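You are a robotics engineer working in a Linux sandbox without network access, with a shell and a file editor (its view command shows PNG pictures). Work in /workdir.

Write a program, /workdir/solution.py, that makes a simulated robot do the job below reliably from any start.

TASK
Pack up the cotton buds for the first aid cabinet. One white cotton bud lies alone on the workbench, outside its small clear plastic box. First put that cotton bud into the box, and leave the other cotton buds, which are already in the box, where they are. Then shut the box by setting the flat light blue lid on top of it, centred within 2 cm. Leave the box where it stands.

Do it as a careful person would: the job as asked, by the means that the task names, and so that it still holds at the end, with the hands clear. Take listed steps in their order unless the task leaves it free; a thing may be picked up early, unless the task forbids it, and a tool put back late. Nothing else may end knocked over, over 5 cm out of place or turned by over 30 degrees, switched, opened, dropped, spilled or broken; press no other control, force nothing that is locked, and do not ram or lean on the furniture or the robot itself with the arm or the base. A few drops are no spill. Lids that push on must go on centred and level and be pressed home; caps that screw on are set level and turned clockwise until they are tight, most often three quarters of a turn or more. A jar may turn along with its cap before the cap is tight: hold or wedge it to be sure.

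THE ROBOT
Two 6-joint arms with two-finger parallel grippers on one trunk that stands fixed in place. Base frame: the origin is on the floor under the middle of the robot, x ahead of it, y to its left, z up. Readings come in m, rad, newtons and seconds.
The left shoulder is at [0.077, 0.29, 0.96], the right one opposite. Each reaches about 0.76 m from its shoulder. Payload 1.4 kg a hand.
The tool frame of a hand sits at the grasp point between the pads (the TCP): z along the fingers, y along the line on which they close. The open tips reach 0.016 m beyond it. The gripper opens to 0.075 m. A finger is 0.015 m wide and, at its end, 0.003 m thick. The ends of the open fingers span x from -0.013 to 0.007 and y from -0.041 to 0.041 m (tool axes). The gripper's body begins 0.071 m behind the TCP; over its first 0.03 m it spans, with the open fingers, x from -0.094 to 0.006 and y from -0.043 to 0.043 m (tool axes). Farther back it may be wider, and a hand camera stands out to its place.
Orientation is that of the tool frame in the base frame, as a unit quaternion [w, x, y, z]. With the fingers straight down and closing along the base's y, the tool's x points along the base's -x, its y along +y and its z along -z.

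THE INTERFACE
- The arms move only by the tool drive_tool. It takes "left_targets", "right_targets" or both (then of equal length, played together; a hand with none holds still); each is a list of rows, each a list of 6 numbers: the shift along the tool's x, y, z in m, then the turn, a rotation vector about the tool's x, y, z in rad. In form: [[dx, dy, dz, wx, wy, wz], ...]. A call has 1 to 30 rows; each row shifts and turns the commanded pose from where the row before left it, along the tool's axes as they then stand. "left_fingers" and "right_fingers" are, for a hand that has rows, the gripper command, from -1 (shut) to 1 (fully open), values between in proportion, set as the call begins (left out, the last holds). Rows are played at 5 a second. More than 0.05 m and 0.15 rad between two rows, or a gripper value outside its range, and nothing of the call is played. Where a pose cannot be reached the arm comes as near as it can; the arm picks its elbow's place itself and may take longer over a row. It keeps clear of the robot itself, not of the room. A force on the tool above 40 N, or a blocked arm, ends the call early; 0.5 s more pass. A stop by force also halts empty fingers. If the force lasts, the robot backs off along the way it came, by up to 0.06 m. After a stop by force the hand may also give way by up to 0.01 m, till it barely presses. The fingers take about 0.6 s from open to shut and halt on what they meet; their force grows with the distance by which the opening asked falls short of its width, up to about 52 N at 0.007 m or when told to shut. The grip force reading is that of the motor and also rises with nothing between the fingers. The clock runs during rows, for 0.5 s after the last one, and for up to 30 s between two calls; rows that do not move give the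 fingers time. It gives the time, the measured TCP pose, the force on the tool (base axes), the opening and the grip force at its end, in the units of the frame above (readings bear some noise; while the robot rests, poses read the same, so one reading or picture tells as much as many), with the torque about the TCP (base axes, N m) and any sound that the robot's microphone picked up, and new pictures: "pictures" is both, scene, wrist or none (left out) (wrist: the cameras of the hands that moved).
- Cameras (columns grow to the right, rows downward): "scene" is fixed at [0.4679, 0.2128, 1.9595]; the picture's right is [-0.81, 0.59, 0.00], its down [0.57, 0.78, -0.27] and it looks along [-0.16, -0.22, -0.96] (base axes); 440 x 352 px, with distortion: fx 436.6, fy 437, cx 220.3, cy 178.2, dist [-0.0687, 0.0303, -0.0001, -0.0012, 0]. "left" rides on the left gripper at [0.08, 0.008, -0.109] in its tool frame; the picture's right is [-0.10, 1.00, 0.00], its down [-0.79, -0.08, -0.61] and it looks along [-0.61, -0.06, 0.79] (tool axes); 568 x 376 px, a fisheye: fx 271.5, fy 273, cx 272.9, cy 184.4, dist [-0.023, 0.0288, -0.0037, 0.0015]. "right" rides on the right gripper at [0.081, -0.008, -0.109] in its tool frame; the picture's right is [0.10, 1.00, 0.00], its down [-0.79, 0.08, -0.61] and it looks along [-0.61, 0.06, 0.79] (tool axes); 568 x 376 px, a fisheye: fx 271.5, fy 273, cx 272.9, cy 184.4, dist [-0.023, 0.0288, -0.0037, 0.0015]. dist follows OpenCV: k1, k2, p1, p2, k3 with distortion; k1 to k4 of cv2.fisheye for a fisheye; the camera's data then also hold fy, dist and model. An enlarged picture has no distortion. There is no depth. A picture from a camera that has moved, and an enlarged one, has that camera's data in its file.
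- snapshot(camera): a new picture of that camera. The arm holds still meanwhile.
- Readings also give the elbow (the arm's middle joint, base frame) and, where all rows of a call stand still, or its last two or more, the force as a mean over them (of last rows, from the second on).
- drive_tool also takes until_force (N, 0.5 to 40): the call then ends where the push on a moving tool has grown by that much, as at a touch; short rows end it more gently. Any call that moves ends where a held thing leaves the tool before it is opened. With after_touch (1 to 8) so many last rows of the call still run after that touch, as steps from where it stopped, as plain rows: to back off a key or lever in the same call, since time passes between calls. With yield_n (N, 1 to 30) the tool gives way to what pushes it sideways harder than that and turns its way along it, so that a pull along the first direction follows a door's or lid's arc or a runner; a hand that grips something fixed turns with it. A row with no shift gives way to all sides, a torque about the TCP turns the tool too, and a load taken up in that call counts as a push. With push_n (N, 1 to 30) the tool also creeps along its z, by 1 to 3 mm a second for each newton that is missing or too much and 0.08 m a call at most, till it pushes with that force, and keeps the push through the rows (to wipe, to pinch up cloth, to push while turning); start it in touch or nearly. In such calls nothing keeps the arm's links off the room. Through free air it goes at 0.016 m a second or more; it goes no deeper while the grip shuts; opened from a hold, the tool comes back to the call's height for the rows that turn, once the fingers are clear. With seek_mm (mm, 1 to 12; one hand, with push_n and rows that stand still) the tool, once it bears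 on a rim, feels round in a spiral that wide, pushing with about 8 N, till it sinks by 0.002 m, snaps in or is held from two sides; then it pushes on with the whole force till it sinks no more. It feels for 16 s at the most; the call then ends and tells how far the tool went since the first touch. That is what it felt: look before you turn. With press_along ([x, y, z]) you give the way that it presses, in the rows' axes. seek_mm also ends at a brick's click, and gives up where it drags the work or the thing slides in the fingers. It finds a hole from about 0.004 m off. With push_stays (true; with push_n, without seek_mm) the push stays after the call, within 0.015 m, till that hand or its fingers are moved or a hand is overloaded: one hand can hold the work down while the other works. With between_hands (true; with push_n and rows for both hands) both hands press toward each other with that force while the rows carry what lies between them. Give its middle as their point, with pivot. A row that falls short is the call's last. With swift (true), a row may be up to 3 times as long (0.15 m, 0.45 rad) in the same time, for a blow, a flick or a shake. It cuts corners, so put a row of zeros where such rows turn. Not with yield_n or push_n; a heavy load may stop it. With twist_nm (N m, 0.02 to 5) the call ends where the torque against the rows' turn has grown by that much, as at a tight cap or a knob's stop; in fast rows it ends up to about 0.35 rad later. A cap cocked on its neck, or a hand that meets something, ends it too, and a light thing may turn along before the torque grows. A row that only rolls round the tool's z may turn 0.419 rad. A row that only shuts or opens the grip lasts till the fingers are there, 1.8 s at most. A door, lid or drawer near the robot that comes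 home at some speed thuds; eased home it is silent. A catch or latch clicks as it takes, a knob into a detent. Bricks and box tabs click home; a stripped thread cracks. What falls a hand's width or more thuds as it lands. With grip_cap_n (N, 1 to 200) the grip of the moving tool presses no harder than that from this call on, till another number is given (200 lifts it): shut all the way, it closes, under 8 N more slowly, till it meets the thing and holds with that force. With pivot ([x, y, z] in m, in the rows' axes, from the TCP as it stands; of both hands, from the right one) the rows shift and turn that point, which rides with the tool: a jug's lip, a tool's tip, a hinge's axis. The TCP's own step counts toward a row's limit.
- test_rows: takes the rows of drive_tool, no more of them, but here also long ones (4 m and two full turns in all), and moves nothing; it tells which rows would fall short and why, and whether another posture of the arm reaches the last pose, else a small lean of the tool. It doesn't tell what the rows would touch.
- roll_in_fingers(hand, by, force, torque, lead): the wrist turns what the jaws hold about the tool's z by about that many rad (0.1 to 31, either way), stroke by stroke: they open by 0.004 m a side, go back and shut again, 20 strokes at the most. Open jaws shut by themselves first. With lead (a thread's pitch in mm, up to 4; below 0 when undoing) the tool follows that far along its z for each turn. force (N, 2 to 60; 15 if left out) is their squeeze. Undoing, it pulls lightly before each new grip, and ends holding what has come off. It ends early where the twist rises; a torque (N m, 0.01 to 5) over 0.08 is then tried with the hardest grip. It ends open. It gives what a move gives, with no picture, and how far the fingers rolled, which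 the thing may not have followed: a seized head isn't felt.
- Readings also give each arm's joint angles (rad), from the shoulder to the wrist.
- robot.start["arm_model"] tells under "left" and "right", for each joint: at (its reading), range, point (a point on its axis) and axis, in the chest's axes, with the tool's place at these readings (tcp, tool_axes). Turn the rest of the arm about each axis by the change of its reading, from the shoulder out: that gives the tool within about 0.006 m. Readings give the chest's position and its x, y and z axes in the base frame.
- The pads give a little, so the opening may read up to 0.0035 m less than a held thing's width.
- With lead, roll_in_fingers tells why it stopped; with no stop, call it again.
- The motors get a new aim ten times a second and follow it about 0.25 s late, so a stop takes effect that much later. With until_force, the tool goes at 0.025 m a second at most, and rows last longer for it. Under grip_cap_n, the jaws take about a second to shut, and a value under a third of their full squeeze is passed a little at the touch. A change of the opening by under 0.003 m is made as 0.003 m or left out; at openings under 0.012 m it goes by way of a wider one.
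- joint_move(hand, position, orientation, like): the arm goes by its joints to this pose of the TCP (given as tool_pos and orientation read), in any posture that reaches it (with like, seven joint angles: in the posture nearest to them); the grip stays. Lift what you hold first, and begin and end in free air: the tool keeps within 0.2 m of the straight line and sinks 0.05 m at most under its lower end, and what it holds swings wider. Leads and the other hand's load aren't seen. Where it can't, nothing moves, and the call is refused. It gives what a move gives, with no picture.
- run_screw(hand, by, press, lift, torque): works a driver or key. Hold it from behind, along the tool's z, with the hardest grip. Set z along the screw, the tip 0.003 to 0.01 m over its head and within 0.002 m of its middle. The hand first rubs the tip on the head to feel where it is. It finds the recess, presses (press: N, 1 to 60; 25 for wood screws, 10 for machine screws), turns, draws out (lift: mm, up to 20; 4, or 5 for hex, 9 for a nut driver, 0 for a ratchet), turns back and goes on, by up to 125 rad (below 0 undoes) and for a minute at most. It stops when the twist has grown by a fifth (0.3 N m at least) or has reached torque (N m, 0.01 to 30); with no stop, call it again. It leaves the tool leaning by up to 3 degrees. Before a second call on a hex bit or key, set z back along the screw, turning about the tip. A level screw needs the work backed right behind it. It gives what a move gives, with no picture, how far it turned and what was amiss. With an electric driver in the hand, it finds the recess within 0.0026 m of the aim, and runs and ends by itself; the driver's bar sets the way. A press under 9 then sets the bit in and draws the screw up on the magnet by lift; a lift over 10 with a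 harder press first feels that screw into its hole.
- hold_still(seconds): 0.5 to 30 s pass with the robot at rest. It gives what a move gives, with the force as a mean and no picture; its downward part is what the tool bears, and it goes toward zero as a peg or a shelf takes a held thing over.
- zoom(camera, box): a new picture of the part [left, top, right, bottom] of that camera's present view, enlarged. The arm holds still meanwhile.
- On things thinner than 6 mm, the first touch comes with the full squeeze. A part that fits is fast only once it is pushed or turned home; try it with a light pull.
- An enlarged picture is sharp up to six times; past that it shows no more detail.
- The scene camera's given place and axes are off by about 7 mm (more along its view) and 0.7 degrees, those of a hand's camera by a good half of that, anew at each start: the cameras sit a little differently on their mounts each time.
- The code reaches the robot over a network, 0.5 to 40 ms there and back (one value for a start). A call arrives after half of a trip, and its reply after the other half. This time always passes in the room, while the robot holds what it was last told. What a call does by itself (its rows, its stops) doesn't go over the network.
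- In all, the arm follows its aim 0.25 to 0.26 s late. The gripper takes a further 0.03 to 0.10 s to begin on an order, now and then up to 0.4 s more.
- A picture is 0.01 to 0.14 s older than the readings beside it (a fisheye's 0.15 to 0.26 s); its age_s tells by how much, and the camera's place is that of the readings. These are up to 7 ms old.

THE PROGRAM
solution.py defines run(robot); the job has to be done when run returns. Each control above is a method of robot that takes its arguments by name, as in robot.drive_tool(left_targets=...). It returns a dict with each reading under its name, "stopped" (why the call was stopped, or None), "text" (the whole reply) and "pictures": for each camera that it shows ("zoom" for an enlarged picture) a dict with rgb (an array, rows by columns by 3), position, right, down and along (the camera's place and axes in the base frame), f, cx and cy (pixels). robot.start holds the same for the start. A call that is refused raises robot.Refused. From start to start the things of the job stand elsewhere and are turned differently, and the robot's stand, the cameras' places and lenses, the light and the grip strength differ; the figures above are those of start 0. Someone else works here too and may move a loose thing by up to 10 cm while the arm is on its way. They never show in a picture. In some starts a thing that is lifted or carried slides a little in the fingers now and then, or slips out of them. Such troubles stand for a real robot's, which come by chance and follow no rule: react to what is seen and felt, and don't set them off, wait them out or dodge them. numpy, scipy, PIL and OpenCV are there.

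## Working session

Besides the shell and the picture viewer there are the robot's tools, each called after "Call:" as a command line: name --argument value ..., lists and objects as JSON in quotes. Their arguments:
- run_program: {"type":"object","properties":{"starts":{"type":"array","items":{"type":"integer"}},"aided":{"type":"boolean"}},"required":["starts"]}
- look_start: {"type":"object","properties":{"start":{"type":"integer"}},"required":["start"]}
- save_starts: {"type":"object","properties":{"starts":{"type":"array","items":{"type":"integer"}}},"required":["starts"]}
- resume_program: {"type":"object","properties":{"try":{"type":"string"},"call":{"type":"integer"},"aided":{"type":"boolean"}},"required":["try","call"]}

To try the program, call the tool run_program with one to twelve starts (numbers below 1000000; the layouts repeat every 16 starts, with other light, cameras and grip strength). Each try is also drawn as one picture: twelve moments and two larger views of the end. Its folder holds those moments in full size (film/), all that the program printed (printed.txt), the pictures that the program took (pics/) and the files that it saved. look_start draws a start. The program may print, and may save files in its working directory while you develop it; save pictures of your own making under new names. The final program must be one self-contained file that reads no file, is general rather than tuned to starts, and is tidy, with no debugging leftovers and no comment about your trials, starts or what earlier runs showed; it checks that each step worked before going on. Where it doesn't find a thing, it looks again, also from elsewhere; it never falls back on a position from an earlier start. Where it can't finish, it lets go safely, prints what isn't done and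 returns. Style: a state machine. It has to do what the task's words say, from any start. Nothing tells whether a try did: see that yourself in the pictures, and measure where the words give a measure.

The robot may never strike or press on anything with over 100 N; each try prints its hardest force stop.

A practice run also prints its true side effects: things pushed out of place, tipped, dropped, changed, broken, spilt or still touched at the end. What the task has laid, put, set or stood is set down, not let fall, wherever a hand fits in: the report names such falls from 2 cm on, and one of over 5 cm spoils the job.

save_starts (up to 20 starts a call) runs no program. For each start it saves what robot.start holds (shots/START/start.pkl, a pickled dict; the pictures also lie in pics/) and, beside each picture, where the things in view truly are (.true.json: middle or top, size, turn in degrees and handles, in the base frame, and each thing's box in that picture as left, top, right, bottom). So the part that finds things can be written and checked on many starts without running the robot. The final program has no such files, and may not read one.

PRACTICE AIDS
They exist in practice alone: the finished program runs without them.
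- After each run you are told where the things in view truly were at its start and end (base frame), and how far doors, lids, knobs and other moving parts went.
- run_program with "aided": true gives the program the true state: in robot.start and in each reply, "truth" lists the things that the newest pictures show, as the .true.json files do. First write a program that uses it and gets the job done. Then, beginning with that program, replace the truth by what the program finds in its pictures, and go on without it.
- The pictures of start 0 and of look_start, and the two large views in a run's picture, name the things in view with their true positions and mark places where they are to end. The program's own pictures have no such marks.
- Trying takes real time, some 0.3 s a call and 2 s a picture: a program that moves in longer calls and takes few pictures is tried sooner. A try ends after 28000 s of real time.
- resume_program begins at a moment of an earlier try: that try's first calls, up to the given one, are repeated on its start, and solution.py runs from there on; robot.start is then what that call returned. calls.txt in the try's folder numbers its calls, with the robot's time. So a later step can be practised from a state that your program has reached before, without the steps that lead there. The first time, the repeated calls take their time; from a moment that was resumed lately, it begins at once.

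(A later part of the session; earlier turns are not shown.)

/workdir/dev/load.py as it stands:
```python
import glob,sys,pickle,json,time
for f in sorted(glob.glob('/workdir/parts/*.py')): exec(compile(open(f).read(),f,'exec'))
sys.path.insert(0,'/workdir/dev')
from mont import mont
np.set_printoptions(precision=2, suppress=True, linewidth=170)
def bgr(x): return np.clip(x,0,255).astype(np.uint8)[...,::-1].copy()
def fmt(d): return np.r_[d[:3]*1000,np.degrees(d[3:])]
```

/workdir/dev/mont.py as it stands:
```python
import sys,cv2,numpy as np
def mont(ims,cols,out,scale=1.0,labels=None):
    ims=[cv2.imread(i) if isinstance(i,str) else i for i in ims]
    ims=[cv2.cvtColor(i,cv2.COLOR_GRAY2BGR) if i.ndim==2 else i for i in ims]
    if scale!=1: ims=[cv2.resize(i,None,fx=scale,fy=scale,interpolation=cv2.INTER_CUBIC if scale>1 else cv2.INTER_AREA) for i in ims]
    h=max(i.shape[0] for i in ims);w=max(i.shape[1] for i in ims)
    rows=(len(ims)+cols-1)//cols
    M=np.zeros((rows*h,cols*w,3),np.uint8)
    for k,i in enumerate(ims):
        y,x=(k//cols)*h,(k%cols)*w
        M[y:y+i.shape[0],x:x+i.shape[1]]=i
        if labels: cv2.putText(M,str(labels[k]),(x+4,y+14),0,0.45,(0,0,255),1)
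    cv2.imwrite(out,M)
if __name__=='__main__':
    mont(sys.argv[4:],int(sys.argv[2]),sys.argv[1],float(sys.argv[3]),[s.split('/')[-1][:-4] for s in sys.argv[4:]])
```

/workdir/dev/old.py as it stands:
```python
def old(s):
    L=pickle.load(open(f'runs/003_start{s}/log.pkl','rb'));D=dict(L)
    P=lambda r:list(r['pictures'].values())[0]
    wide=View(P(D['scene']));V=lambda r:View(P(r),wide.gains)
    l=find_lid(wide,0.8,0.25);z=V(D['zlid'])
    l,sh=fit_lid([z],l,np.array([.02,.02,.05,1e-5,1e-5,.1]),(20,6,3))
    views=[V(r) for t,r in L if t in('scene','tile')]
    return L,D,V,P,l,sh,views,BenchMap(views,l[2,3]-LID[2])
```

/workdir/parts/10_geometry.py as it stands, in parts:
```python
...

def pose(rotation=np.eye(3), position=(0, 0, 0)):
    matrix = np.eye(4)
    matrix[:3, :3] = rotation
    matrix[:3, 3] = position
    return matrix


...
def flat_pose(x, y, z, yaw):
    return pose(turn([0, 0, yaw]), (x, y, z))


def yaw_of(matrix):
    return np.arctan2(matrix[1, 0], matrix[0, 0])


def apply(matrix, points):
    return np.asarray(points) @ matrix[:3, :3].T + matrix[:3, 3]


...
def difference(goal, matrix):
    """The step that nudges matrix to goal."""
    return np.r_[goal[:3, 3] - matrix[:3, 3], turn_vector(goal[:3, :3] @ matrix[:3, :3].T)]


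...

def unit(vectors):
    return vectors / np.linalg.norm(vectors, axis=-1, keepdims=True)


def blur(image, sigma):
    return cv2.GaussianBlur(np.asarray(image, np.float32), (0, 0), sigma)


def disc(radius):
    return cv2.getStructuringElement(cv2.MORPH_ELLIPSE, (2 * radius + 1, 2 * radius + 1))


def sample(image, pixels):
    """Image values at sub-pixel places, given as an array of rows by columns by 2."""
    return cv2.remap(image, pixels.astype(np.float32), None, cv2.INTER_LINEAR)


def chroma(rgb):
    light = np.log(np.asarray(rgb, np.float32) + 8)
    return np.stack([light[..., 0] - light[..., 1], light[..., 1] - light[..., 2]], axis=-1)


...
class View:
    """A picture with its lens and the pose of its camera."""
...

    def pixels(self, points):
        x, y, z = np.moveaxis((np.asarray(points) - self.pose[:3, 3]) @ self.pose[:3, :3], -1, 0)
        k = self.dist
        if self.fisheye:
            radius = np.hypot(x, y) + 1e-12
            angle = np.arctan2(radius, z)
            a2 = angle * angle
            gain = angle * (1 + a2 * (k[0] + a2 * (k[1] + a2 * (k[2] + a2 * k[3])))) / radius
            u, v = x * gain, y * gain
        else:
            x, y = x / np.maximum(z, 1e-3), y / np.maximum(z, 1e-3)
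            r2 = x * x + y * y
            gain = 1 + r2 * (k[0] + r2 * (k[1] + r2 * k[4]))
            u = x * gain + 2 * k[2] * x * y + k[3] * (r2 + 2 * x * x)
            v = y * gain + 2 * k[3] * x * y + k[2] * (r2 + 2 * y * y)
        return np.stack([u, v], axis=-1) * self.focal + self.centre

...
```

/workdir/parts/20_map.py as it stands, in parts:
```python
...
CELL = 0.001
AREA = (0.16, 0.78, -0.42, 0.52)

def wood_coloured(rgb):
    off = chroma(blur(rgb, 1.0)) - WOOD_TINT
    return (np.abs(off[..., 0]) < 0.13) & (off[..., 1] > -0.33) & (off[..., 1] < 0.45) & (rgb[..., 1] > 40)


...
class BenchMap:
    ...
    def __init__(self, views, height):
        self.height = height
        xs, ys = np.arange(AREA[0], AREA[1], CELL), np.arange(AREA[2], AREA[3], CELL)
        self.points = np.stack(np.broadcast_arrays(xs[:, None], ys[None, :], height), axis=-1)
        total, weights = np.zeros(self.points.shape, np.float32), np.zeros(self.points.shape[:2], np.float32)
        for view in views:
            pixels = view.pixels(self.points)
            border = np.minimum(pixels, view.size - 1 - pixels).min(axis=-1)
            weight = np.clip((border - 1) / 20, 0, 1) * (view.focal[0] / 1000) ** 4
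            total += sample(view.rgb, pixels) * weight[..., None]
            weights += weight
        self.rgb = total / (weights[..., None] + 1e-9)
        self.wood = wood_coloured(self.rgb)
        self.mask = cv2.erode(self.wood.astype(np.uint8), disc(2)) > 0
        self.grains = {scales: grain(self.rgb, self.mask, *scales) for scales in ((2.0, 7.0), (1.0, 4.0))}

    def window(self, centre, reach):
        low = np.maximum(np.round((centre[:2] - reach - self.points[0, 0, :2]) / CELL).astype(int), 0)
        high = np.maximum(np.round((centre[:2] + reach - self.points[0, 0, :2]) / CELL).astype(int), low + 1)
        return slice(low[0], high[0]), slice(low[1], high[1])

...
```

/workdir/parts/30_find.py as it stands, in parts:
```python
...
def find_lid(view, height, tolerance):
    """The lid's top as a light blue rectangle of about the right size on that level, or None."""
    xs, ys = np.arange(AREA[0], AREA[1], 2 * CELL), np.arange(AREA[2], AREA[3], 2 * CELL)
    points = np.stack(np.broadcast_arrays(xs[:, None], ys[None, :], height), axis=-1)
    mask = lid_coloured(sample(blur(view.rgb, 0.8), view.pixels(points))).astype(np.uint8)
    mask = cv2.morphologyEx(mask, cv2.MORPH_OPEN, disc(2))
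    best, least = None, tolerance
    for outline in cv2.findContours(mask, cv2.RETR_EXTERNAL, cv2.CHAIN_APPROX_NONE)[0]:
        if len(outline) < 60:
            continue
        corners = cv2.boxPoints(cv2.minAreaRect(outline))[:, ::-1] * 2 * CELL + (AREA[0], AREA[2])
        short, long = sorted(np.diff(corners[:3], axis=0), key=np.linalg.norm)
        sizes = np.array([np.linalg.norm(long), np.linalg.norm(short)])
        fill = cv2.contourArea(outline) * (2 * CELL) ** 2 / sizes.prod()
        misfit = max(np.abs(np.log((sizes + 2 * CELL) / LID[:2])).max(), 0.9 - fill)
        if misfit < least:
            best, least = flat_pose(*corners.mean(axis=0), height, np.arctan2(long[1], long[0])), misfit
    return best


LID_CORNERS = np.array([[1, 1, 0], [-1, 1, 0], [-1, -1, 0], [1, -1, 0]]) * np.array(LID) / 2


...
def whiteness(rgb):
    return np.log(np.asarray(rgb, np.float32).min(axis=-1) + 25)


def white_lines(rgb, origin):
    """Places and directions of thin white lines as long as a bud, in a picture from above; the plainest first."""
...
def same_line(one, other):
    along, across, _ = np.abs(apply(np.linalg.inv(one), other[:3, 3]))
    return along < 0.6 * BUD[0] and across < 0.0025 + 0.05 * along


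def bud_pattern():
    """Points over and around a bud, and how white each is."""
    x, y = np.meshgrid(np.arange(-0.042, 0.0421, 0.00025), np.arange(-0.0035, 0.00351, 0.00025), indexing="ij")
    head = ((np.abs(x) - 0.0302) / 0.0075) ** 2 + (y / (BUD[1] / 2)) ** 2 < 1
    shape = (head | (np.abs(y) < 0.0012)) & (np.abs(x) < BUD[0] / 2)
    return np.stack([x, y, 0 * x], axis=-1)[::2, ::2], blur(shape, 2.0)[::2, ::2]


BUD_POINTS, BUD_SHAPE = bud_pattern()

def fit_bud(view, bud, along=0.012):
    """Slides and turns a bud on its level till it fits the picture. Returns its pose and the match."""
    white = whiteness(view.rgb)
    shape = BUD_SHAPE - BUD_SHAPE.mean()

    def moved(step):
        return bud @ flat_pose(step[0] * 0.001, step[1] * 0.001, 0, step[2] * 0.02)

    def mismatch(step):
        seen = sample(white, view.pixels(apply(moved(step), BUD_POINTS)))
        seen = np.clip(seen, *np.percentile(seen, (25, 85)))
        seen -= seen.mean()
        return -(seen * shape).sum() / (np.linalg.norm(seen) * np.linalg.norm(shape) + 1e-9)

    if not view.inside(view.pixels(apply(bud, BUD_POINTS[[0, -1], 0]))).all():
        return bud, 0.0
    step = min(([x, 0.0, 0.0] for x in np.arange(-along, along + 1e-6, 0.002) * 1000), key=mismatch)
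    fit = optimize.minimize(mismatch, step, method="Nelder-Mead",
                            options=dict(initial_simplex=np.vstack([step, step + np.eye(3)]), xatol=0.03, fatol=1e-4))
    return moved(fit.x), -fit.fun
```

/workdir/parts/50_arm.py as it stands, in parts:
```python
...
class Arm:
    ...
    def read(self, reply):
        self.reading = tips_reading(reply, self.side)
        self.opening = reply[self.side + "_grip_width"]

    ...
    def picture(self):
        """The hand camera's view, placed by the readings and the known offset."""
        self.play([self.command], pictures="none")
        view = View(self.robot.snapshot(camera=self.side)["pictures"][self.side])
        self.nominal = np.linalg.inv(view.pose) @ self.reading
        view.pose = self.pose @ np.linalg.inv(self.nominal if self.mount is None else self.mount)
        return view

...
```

Call:
run_program --starts '[0]' --aided true

```text
start 0: the program ran to its end; ended at 59 s after 45 calls; force stops 0; side effects: none; picture: runs/007_start0/film.png
truly, at the start (base frame, m): cotton bud middle [0.42, 0.1, 0.782], turned -60.0 degrees; cotton bud box middle [0.43, -0.12, 0.791], turned -90.0 degrees; cotton bud box lid middle [0.469, -0.006, 0.784], turned 0.0 degrees; wax applicator middle [0.49, 0.17, 0.807], turned -90.0 degrees; cotton bud middle [0.409, -0.12, 0.784], turned -90.0 degrees; cotton bud middle [0.415, -0.122, 0.784], turned -90.0 degrees; cotton bud middle [0.421, -0.118, 0.784], turned -90.0 degrees; cotton bud middle [0.433, -0.121, 0.784], turned -90.0 degrees; cotton bud middle [0.439, -0.118, 0.784], turned -90.0 degrees; cotton bud middle [0.445, -0.122, 0.784], turned -90.0 degrees; cotton bud middle [0.451, -0.119, 0.784], turned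 -90.0 degrees; wax tin middle [0.52, 0.3, 0.797], turned -90.0 degrees; bandage roll middle [0.53, -0.06, 0.805]; bandage roll middle [0.54, -0.135, 0.805]; box of gauze pads middle [0.65, 0.11, 0.832], turned -96.0 degrees; box of gauze pads middle [0.67, 0.22, 0.832], turned -82.0 degrees
truly, at the end (base frame, m): cotton bud middle [0.42, 0.1, 0.782], turned -60.0 degrees; cotton bud box middle [0.43, -0.12, 0.791], turned -90.0 degrees; cotton bud box lid middle [0.467, -0.005, 0.784], turned 0.0 degrees; bandage roll middle [0.53, -0.06, 0.805]; cotton bud middle [0.451, -0.119, 0.784], turned -90.0 degrees; cotton bud middle [0.439, -0.118, 0.784], turned -90.0 degrees; cotton bud middle [0.445, -0.122, 0.784], turned -90.0 degrees; cotton bud middle [0.433, -0.121, 0.784], turned -90.0 degrees; cotton bud middle [0.421, -0.118, 0.784], turned -90.0 degrees; cotton bud middle [0.415, -0.122, 0.784], turned -90.0 degrees; cotton bud middle [0.409, -0.12, 0.784], turned -90.0 degrees; bandage roll middle [0.54, -0.135, 0.805]; wax applicator middle [0.49, 0.17, 0.807], turned -90.0 degrees; lid middle [0.65, -0.08, 0.87], turned -90.0 degrees; pill bottle middle [0.65, -0.08, 0.828], turned -90.0 degrees; antiseptic tube middle [0.67, 0.01, 0.836], turned -90.0 degrees
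```

```bash
cd /workdir; cat runs/007_start0/out.txt; ls runs/007_start0/pics
```

```text
look 0.7207399 [-17.01  -3.31  -9.65   1.6    0.93  -3.11]
True [ 1.51 -0.16  2.74  0.   -0.    0.  ]
look 0.7247408 [-14.32  -2.1  -10.76   1.61   0.91  -3.1 ]
look 0.7363894 [-15.26  -3.96 -11.75   1.74   0.89  -3.19] [-1.04 -1.61 20.02 -0.03  0.05 -0.03]
lid [ 0.08 -0.05 -0.32 -0.04 -0.15 -0.17] [1. 1. 1. 1.]
down 0.73423326 [-14.99  -3.62 -11.53   1.76   1.04  -3.11] [ 1.33  0.29  0.96 -0.15 -0.16  0.13]
grip 0.0592
gripped 0.75557554 [-15.07  -3.86 -11.48   1.77   0.97  -3.16] [ 1.22  0.35  0.81 -0.15 -0.12  0.09]
lid [-0.03  0.04 -0.13 -0.06 -0.11 -0.2 ] [0.77 1.   0.63 0.97]
up 0.75862175 [-14.99  -3.29 -11.7    1.69   1.    -3.19] [-1.74  3.24 24.98  0.27  0.37  0.07]
lid [-0.06 -0.02  0.01  0.05 -0.02 -0.03] [0.67 1.   0.5  0.63]
slack 0.4635953004948188
000_left.json
000_left.png
000_right.json
000_right.png
000_scene.json
000_scene.png
004_scene.json
004_scene.png
005_zoom.json
005_zoom.png
006_zoom.json
006_zoom.png
007_zoom.json
007_zoom.png
008_zoom.json
008_zoom.png
009_zoom.json
009_zoom.png
010_zoom.json
010_zoom.png
011_zoom.json
011_zoom.png
015_left.json
015_left.png
017_left.json
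017_left.png
018_zoom.json
018_zoom.png
021_left.json
021_left.png
025_left.json
025_left.png
029_left.json
029_left.png
034_left.json
034_left.png
037_left.json
037_left.png
046_right.json
046_right.png
047_zoom.json
047_zoom.png
```

View /workdir/runs/007_start0/film.png

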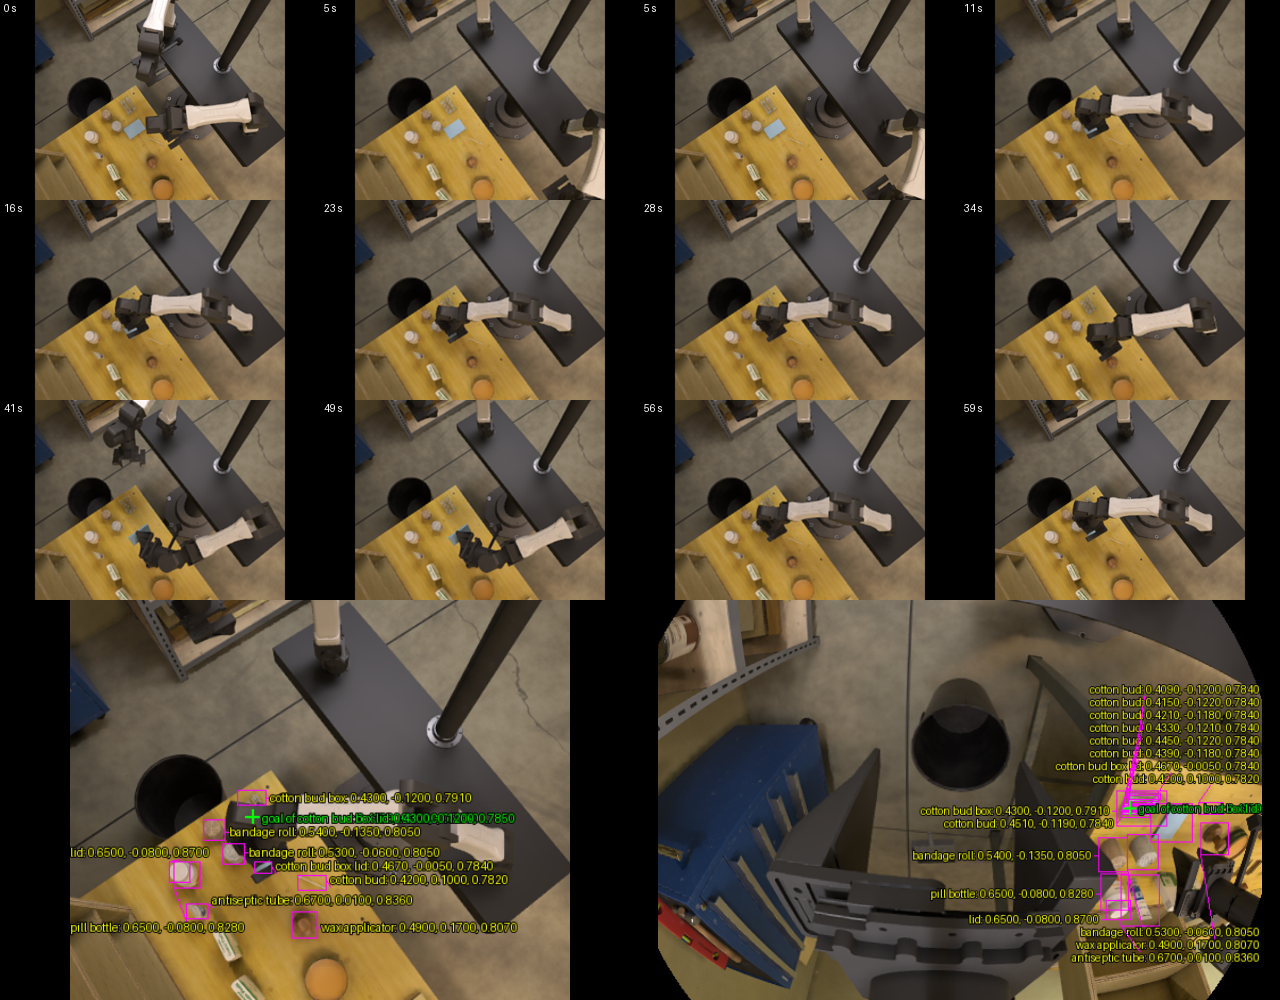

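```bash
cd /workdir; P=runs/007_start0/pics; python dev/mont.py v1.png 3 0.95 $P/046_right.png $P/047_zoom.png $P/018_zoom.png $P/025_left.png $P/034_left.png $P/037_left.png
```

```text
(no output)
```

View /workdir/v1.png

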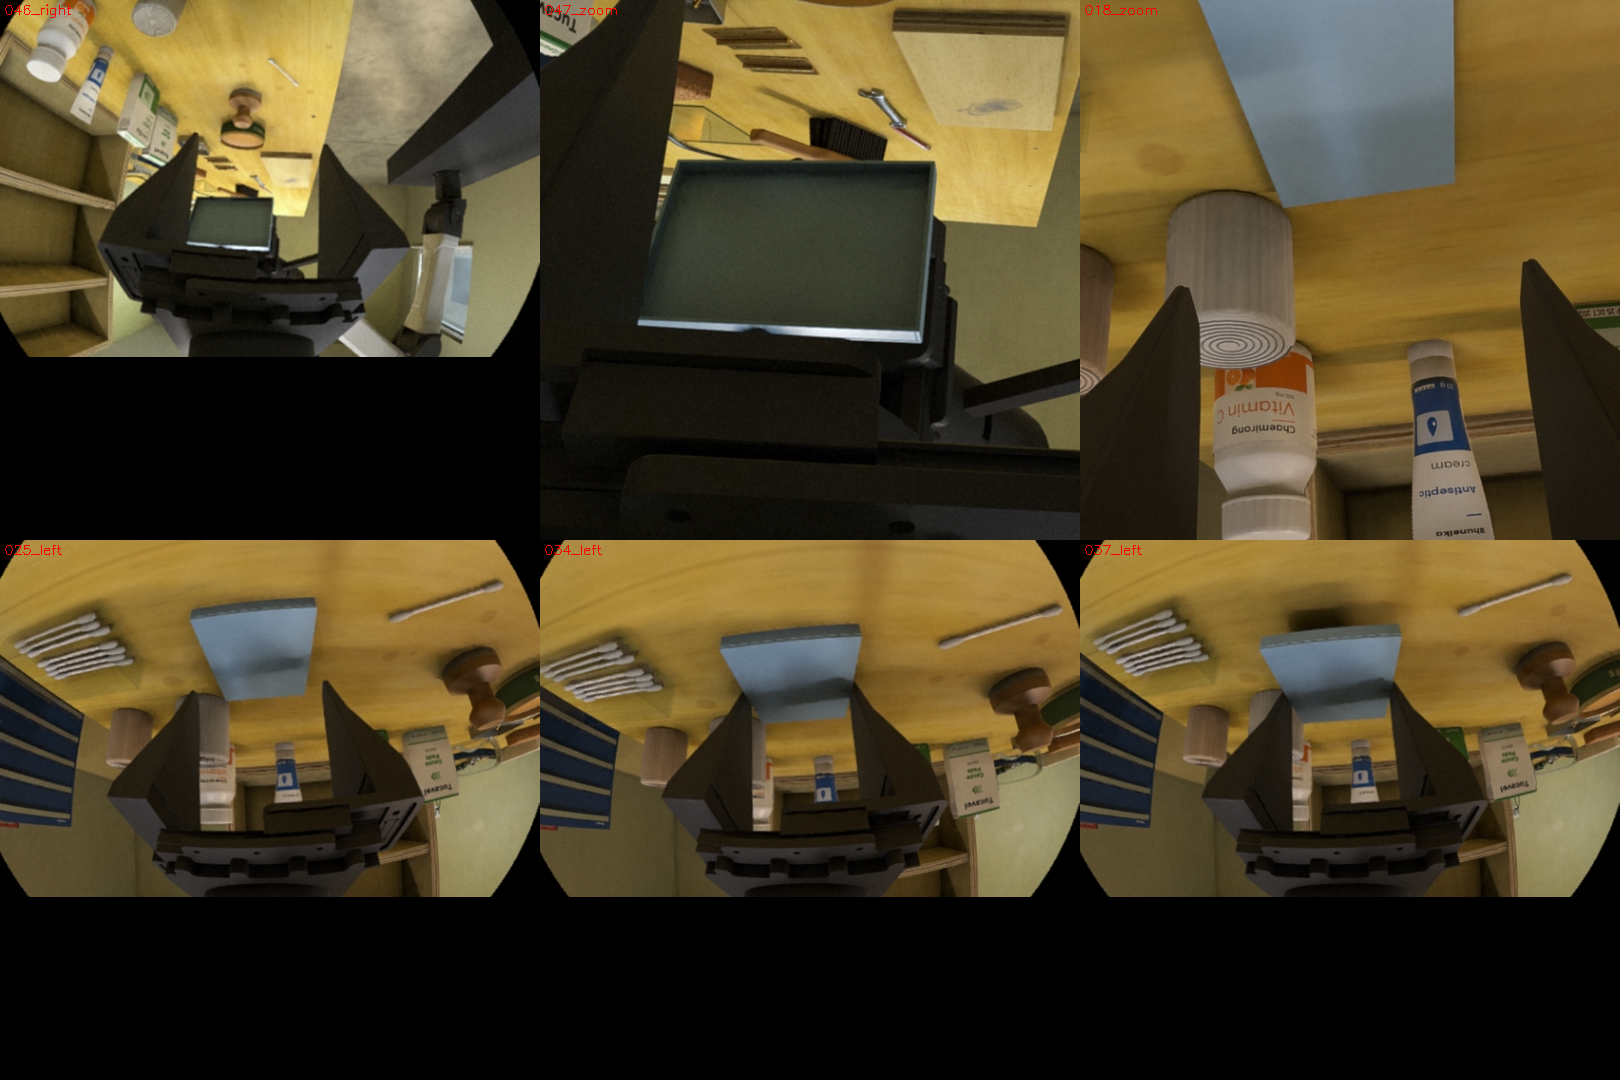

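```bash
cd /workdir; python - <<'EOF'
import cv2,numpy as np
im=cv2.imread('runs/007_start0/pics/047_zoom.png')[150:380,90:440].astype(np.float32)
im=(255*(im/255)**0.55).clip(0,255).astype(np.uint8)
cv2.imwrite('v1.png',cv2.resize(im,None,fx=4,fy=4,interpolation=cv2.INTER_CUBIC))
EOF
```

```text
(no output)
```

View /workdir/v1.png

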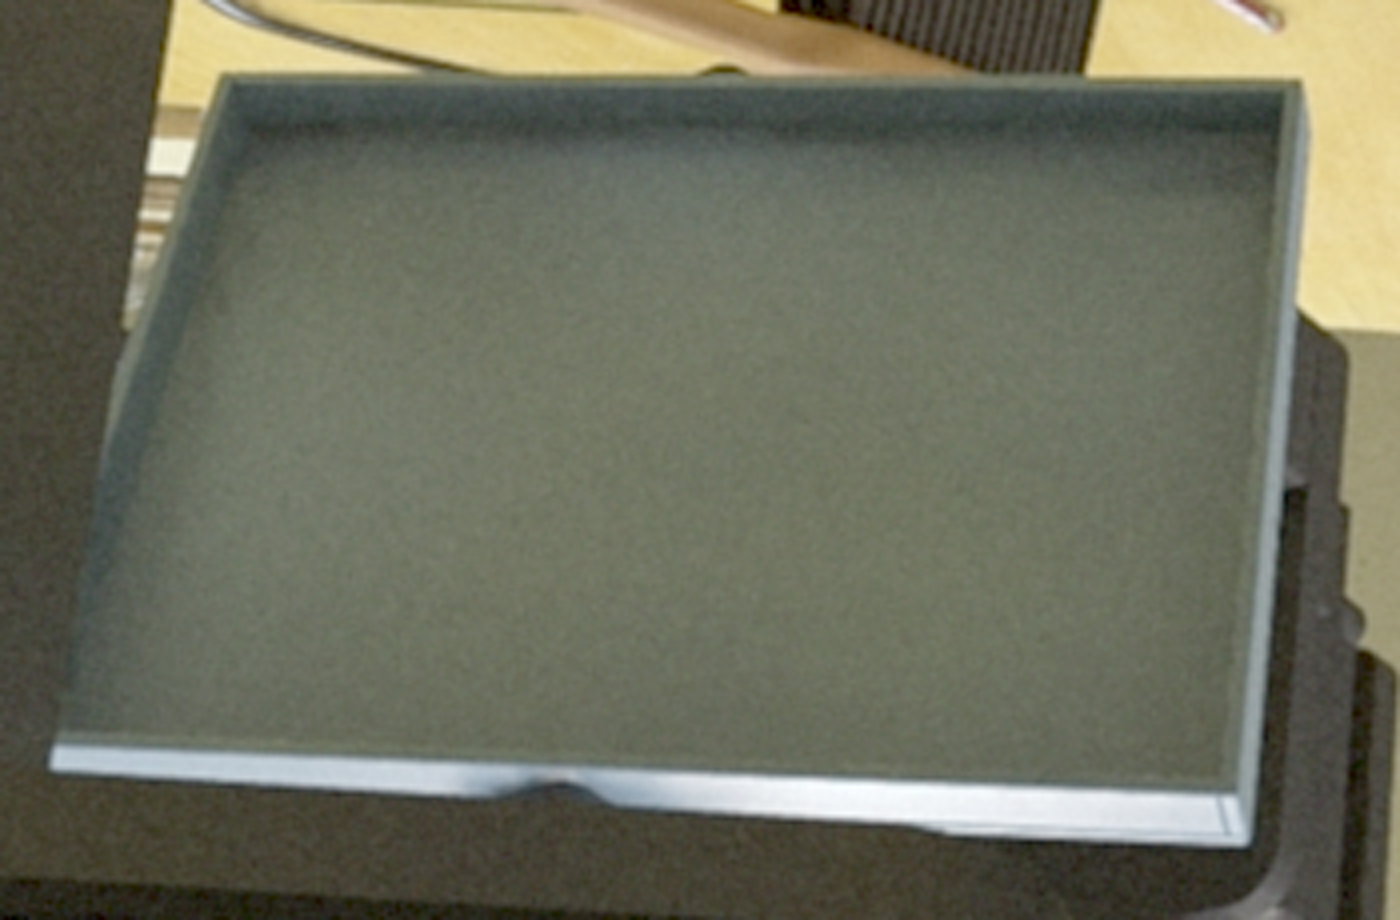

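```bash
cd /workdir; cat > parts/05_things.py <<'EOF'
# The things of the job: length, width, height (m).
BUD = (0.074, 0.0046, 0.0046)
BOX = (0.086, 0.056, 0.022)
LID = (0.090, 0.060, 0.0075)
BOX_FLOOR = 0.002
BOX_WALL = 0.0015
LID_SKIRT = 0.006

# Tints in plain light: log(red / green), log(green / blue).
WOOD_TINT = (0.23, 0.78)
LID_TINT = (-0.10, -0.02)
EOF
python - <<'EOF'
p='parts/30_find.py';s=open(p).read()
a=s.index('def fit_bud(view')
s=s[:a]+'''def fit_white(view, frame, points, shape, along, across):
    """Slides and turns a frame in its plane till the white shape in it fits the picture.

    Returns the frame and the match, which is 1 at best."""
    shown = view.inside(view.pixels(apply(frame, points)), 6)
    if shown.mean() < 0.7:
        return frame, 0.0
    points, shape = points[shown][None], shape[shown] - shape[shown].mean()
    white = whiteness(view.rgb)

    def moved(step):
        return frame @ flat_pose(step[0] * 0.001, step[1] * 0.001, 0, step[2] * 0.02)

    def mismatch(step):
        seen = sample(white, view.pixels(apply(moved(step), points)))[0]
        seen = np.clip(seen, *np.percentile(seen, (25, 85)))
        seen -= seen.mean()
        return -seen @ shape / (np.linalg.norm(seen) * np.linalg.norm(shape) + 1e-9)

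    starts = itertools.product(np.arange(-along, along + 0.1, 2.0), np.arange(-across, across + 0.1, 1.0), [0.0])
    step = np.array(min(starts, key=mismatch))
    fit = optimize.minimize(mismatch, step, method="Nelder-Mead",
                            options=dict(initial_simplex=np.vstack([step, step + np.eye(3)]), xatol=0.03, fatol=1e-4))
    return moved(fit.x), -fit.fun


def fit_bud(view, bud, along=12, across=0):
    """The bud that lies within so many millimetres of the given one, and its match."""
    return fit_white(view, bud, BUD_POINTS, BUD_SHAPE, along, across)


def find_buds(view, middle, reach):
    """The cotton buds that lie on the level of middle, within reach of it."""
    points = level_grid(middle, reach, CELL)
    buds = []
    for line in white_lines(sample(view.rgb, view.pixels(points)), points[0, 0]):
        bud, match = fit_bud(view, line)
        if match > 0.8 and not any(same_line(bud, other) for other in buds):
            buds.append(bud)
    return buds


# ---------------------------------------------------------------- finding the box

def box_around(buds, height):
    """The clear box, which shows by the row of buds that it holds, and how wide that row is. None without one."""
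    best = []
    for bud in buds:
        others = [np.linalg.inv(bud) @ other for other in buds]
        row = [other for other in others
               if abs(other[1, 0]) < 0.1 and abs(other[0, 3]) < 0.01 and -0.001 < other[1, 3] < BOX[1] - BUD[1]]
        if len(row) > len(best):
            best, first = row, bud
    if len(best) < 3:
        return None, 0.0
    frame = first @ flat_pose(0, 0, 0, np.median([np.arctan(other[1, 0] / other[0, 0]) for other in best]))
    places = apply(np.linalg.inv(frame) @ first, [other[:3, 3] for other in best])
    x, y, _ = apply(frame, [places[:, 0].mean(), (places[:, 1].min() + places[:, 1].max()) / 2, 0])
    return flat_pose(x, y, height, yaw_of(frame)), np.ptp(places[:, 1])


def in_box(bud, box):
    ends = apply(np.linalg.inv(box) @ bud, [[-BUD[0] / 2, 0, 0], [BUD[0] / 2, 0, 0]])
    return bool(np.all(np.abs(ends[:, :2]) < np.array(BOX[:2]) / 2))


def free_place(box, buds):
    """The pose of a bud in the widest gap on the floor of the box."""
    wall = BOX[1] / 2 - BOX_WALL + BUD[1] / 2
    taken = np.sort([-wall, wall] + [apply(np.linalg.inv(box), bud[:3, 3])[1] for bud in buds])
    widest = np.diff(taken).argmax()
    across = np.clip(taken[widest:widest + 2].mean(), -0.012, 0.012)
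    return box @ pose(position=(0, across, BOX_FLOOR + BUD[2] / 2))


def follow_box(view, box, buds, cover=None):
    """Fits the box by the buds in it, leaving out what the outline of the cover hides. Returns it and the match."""
    points = np.concatenate([apply(np.linalg.inv(box) @ bud, BUD_POINTS[::3]) for bud in buds])
    shape = np.tile(BUD_SHAPE[::3], len(buds))
    if cover is not None:
        outline = cv2.convexHull(view.pixels(cover).astype(np.float32))
        clear = [cv2.pointPolygonTest(outline, pixel, True) < -4 for pixel in view.pixels(apply(box, points)).tolist()]
        if np.mean(clear) < 0.15:
            return box, 0.0
        points, shape = points[clear], shape[clear]
    return fit_white(view, box, points, shape, 4, 4)
'''
s=s.replace("return np.stack([x, y, 0 * x], axis=-1)[::2, ::2], blur(shape, 2.0)[::2, ::2]","return np.stack([x, y, 0 * x], axis=-1)[::2, ::2].reshape(-1, 3), blur(shape, 2.0)[::2, ::2].ravel()")
s=s.replace('''    xs, ys = np.arange(AREA[0], AREA[1], 2 * CELL), np.arange(AREA[2], AREA[3], 2 * CELL)
    points = np.stack(np.broadcast_arrays(xs[:, None], ys[None, :], height), axis=-1)
''','''    points = level_grid((*MIDDLE, height), REACH, 2 * CELL)
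''').replace("* 2 * CELL + (AREA[0], AREA[2])","* 2 * CELL + points[0, 0, :2]")
s=s.replace('''LID_CORNERS = np.array([[1, 1, 0], [-1, 1, 0], [-1, -1, 0], [1, -1, 0]]) * np.array(LID) / 2
''','''LID_CORNERS = SQUARE * LID
LID_BLOCK = np.vstack([LID_CORNERS, LID_CORNERS - (0, 0, LID[2])])
''')
open(p,'w').write(s)
p='parts/10_geometry.py';s=open(p).read()
s=s.replace('''def pose(rotation''','''SQUARE = np.array([[1, 1, 0], [-1, 1, 0], [-1, -1, 0], [1, -1, 0]]) / 2


def pose(rotation''',1)
s=s.replace('''def unit(''','''def level_grid(middle, reach, cell):
    """Points on the level of middle, as far as reach to each side; rows run along x."""
    xs, ys = (np.arange(-far, far + cell / 2, cell) for far in np.broadcast_to(reach, 2))
    return np.stack(np.broadcast_arrays(xs[:, None], ys[None, :], 0.0), axis=-1) + middle


def unit(''',1)
s=s.replace('''def apply(''','''def tilt_of(matrix):
    return np.arccos(np.clip(matrix[2, 2], -1, 1))


def apply(''',1)
open(p,'w').write(s)
p='parts/20_map.py';s=open(p).read()
s=s.replace("AREA = (0.16, 0.78, -0.42, 0.52)","MIDDLE, REACH = (0.47, 0.05), (0.31, 0.47)    # the part of the room in front of the robot that is mapped")
s=s.replace('''        xs, ys = np.arange(AREA[0], AREA[1], CELL), np.arange(AREA[2], AREA[3], CELL)
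        self.points = np.stack(np.broadcast_arrays(xs[:, None], ys[None, :], height), axis=-1)
''','''        self.eye = views[0].pose[:3, 3]
        self.points = level_grid((*MIDDLE, height), REACH, CELL)
''')
s=s.replace('''    def window(self''','''    def pixels(self, points):
        """Where points show on the map, which so serves as a view."""
        rays = points - self.eye
        on_top = self.eye + rays * ((self.height - self.eye[2]) / rays[..., 2:])
        return ((on_top - self.points[0, 0]) / CELL)[..., 1::-1]

    def inside(self, pixels, margin):
        return np.all((pixels >= margin) & (pixels < np.array(self.wood.shape[::-1]) - margin), axis=-1)

    def window(self''',1)
s=s.replace("np.abs(off[..., 0]) < 0.13","np.abs(off[..., 0]) < 0.11")
open(p,'w').write(s)
EOF
cat > parts/40_clutter.py <<'EOF'
# ---------------------------------------------------------------- keeping clear of other things

VOXEL = 0.003
TALLEST = 0.12


class Clutter:
    """The room that other things may take up: whatever hides the wood from the scene camera."""

    def __init__(self, bench, box, lid):
        self.points = level_grid((*MIDDLE, bench.height), REACH, VOXEL)
        wood = cv2.morphologyEx(bench.wood.astype(np.uint8), cv2.MORPH_OPEN, disc(2))
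        labels, _ = ndimage.label(wood)
        wood = (labels == np.bincount(labels.ravel(), wood.ravel()).argmax()).astype(np.uint8)
        top = cv2.fillConvexPoly(np.zeros_like(wood), cv2.convexHull(cv2.findNonZero(wood)), 1)
        box_block = None if box is None else apply(box, np.vstack([SQUARE * BOX, SQUARE * BOX + (0, 0, BOX[2])]))
        for block in (box_block, None if lid is None else apply(lid, LID_BLOCK)):
            if block is not None:
                cv2.fillConvexPoly(wood, cv2.convexHull(np.int32(np.round(bench.pixels(block)))), 1)
        hidden = cv2.morphologyEx(1 - wood, cv2.MORPH_OPEN, disc(4))
        self.top = sample(top, bench.pixels(self.points)) > 0
        solid = [self.top]
        for level in np.arange(0, TALLEST, VOXEL):
            solid.append(solid[-1] & (sample(hidden, bench.pixels(self.points + (0, 0, level))) > 0))
        solid = np.stack(solid[1:] + 10 * [np.zeros_like(self.top)], axis=-1)
        if box is not None:
            within = np.all(np.abs(apply(np.linalg.inv(box), self.points)[..., :2]) < np.array(BOX[:2]) / 2, axis=-1)
            solid[within, :int(BOX[2] / VOXEL) + 1] = True
        self.gaps = ndimage.distance_transform_edt(~solid) * VOXEL

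    def cells(self, points):
        return np.moveaxis((points - self.points[0, 0]) / VOXEL, -1, 0)

    def risk(self, poses, body):
        """How closely a body comes to things in these poses. Nearness low down counts most, being surest."""
        cells = self.cells(np.array([apply(place, body) for place in poses]))
        gaps = ndimage.map_coordinates(self.gaps, cells, order=1, cval=1.0, mode="nearest")
        return (np.exp(-gaps / 0.005 - np.maximum(cells[2], 0) * VOXEL / 0.06)).sum(axis=1).mean()

    def overhang(self, poses, body):
        """The share of a body that is not above the bench top in these poses."""
        cells = self.cells(np.array([apply(place, body) for place in poses]))
        return 1 - ndimage.map_coordinates(self.top.astype(float), cells[:2], order=0).mean()


def hand_body(opening):
    """Points on the fingers, the gripper and its camera, in the frame of the tips."""
    points = []
    for back in (0, 0.008, 0.016, 0.025, 0.035, 0.045, 0.057, 0.07):
        outer = opening / 2 + np.interp(back, (0, 0.02, 0.07), (0.003, 0.006, 0.028))
        xs = np.linspace(-0.011 - 1.3 * back, 0.115 * back, 3 + int(back / 0.012))
        points += itertools.product(xs, (-outer, outer), [-back])
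    points += itertools.product(np.linspace(-0.1, 0, 5), np.linspace(-0.06, 0.06, 5), [-0.085])
    points += itertools.product((0.055, 0.095), (-0.03, 0, 0.03), (-0.14, -0.11))
    return np.array(points)
EOF
cat > dev/t14.py <<'EOF'
exec(open('dev/load.py').read());exec(open('dev/old.py').read())
ims=[]
for s in (12,8,7,4,13,27):
    L,D,V,P,l,sh,views,M=old(s)
    t0=time.time();buds=find_buds(M,(*MIDDLE,M.height+.003),REACH);box,w=box_around(buds,M.height);t1=time.time()
    print(s,len(buds),w,None if box is None else (box[:3,3]*1000,np.degrees(yaw_of(box))),t1-t0)
    if box is not None:
        b2=find_buds(V(D['zbox']),box[:3,3]+(0,0,.0043),.06);box2,w=box_around(b2,M.height);print('  ',len(b2),w,fmt(difference(box2,box)),sum(in_box(b,box2) for b in buds),(np.linalg.inv(box2)@free_place(box2,b2))[:3,3]*1000)
    t0=time.time();C=Clutter(M,box,l);print('  ',time.time()-t0)
    H=(C.gaps==0).sum(-1)*VOXEL
    ims+=[bgr(M.rgb)[::-1,::-1],cv2.resize(cv2.applyColorMap(np.uint8(H/.12*235+C.top*20),cv2.COLORMAP_JET),M.rgb.shape[1::-1],interpolation=0)[::-1,::-1]]
mont(ims,4,'v1.png',0.42)
EOF
python dev/t14.py
```

```text
12 8 0.04234015027663084 (array([435.67, -74.2 , 781.57]), np.float64(89.9775443435113)) 1.001936435699463
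   7 0.04225171340652267 [-0.08  0.06  0.    0.    0.    0.05] 7 [0.   3.04 4.3 ]
   0.342620849609375
8 4 0.012155262227092312 (array([ 443.93, -112.8 ,  773.91]), np.float64(89.61228551489229)) 1.2300126552581787
   3 0.01208767768813501 [0.01 0.11 0.   0.   0.   0.04] 3 [ -0.  -12.    4.3]
   0.36960864067077637
7 8 0.04233607564557723 (array([ 389.7 , -130.85,  792.01]), np.float64(89.81689799064179)) 0.9081120491027832
   7 0.04217493780685289 [0.29 0.09 0.   0.   0.   0.  ] 7 [0.   3.02 4.3 ]
   0.3201472759246826
4 8 0.04223433615956529 (array([433.3 , -83.47, 770.04]), np.float64(88.83316131181361)) 1.3211359977722168
   7 0.0422005179622204 [-0.53  0.36  0.    0.    0.   -0.  ] 7 [0.   3.05 4.3 ]
   0.3875315189361572
13 8 0.04238984646560092 (array([ 424.53, -118.82,  767.7 ]), np.float64(90.22928628536933)) 1.0867094993591309
   7 0.0422107127617722 [ 0.03 -0.05  0.    0.    0.   -0.03] 7 [0.   3.01 4.3 ]
   0.3096659183502197
27 8 0.04229267770556965 (array([ 427.87, -113.72,  777.97]), np.float64(89.57501438272732)) 1.024334192276001
   7 0.04218406392660763 [0.05 0.08 0.   0.   0.   0.05] 7 [0.   3.01 4.3 ]
   0.31711506843566895
```

View /workdir/v1.png

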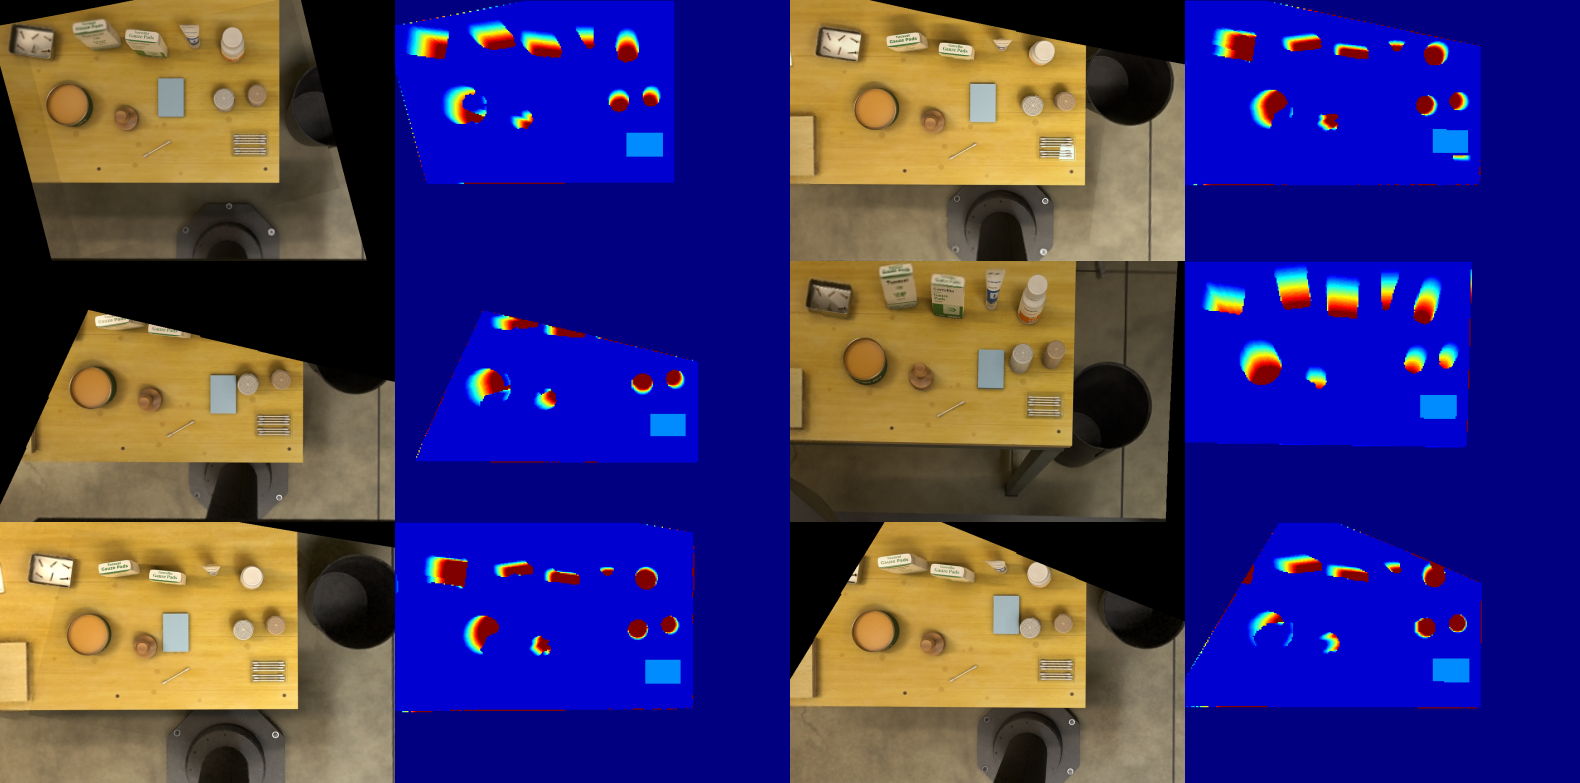

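```bash
cd /workdir; cat > dev/t15.py <<'EOF'
exec(open('dev/load.py').read());exec(open('dev/old.py').read())
ims=[]
for s in (12,8,27):
    L,D,V,P,l,sh,views,M=old(s)
    r=[r for t,r in L if t=='Lbud' and r.get('pictures')][-1];v=View(r['pictures']['left'])
    for rgb in (M.rgb[160:470,250:800][::-1,::-1],v.rgb):
        off=chroma(blur(rgb,1))-WOOD_TINT
        ims+=[bgr(rgb)]+[cv2.applyColorMap(np.uint8(np.clip(128+a*k,0,255)),cv2.COLORMAP_JET) for a,k in ((off[...,0],640),(off[...,1],320),(off[...,0]-0.3*off[...,1],640))]
mont(ims[:16],4,'v1.png',0.68)
EOF
python dev/t15.py
```

```text
(no output)
```

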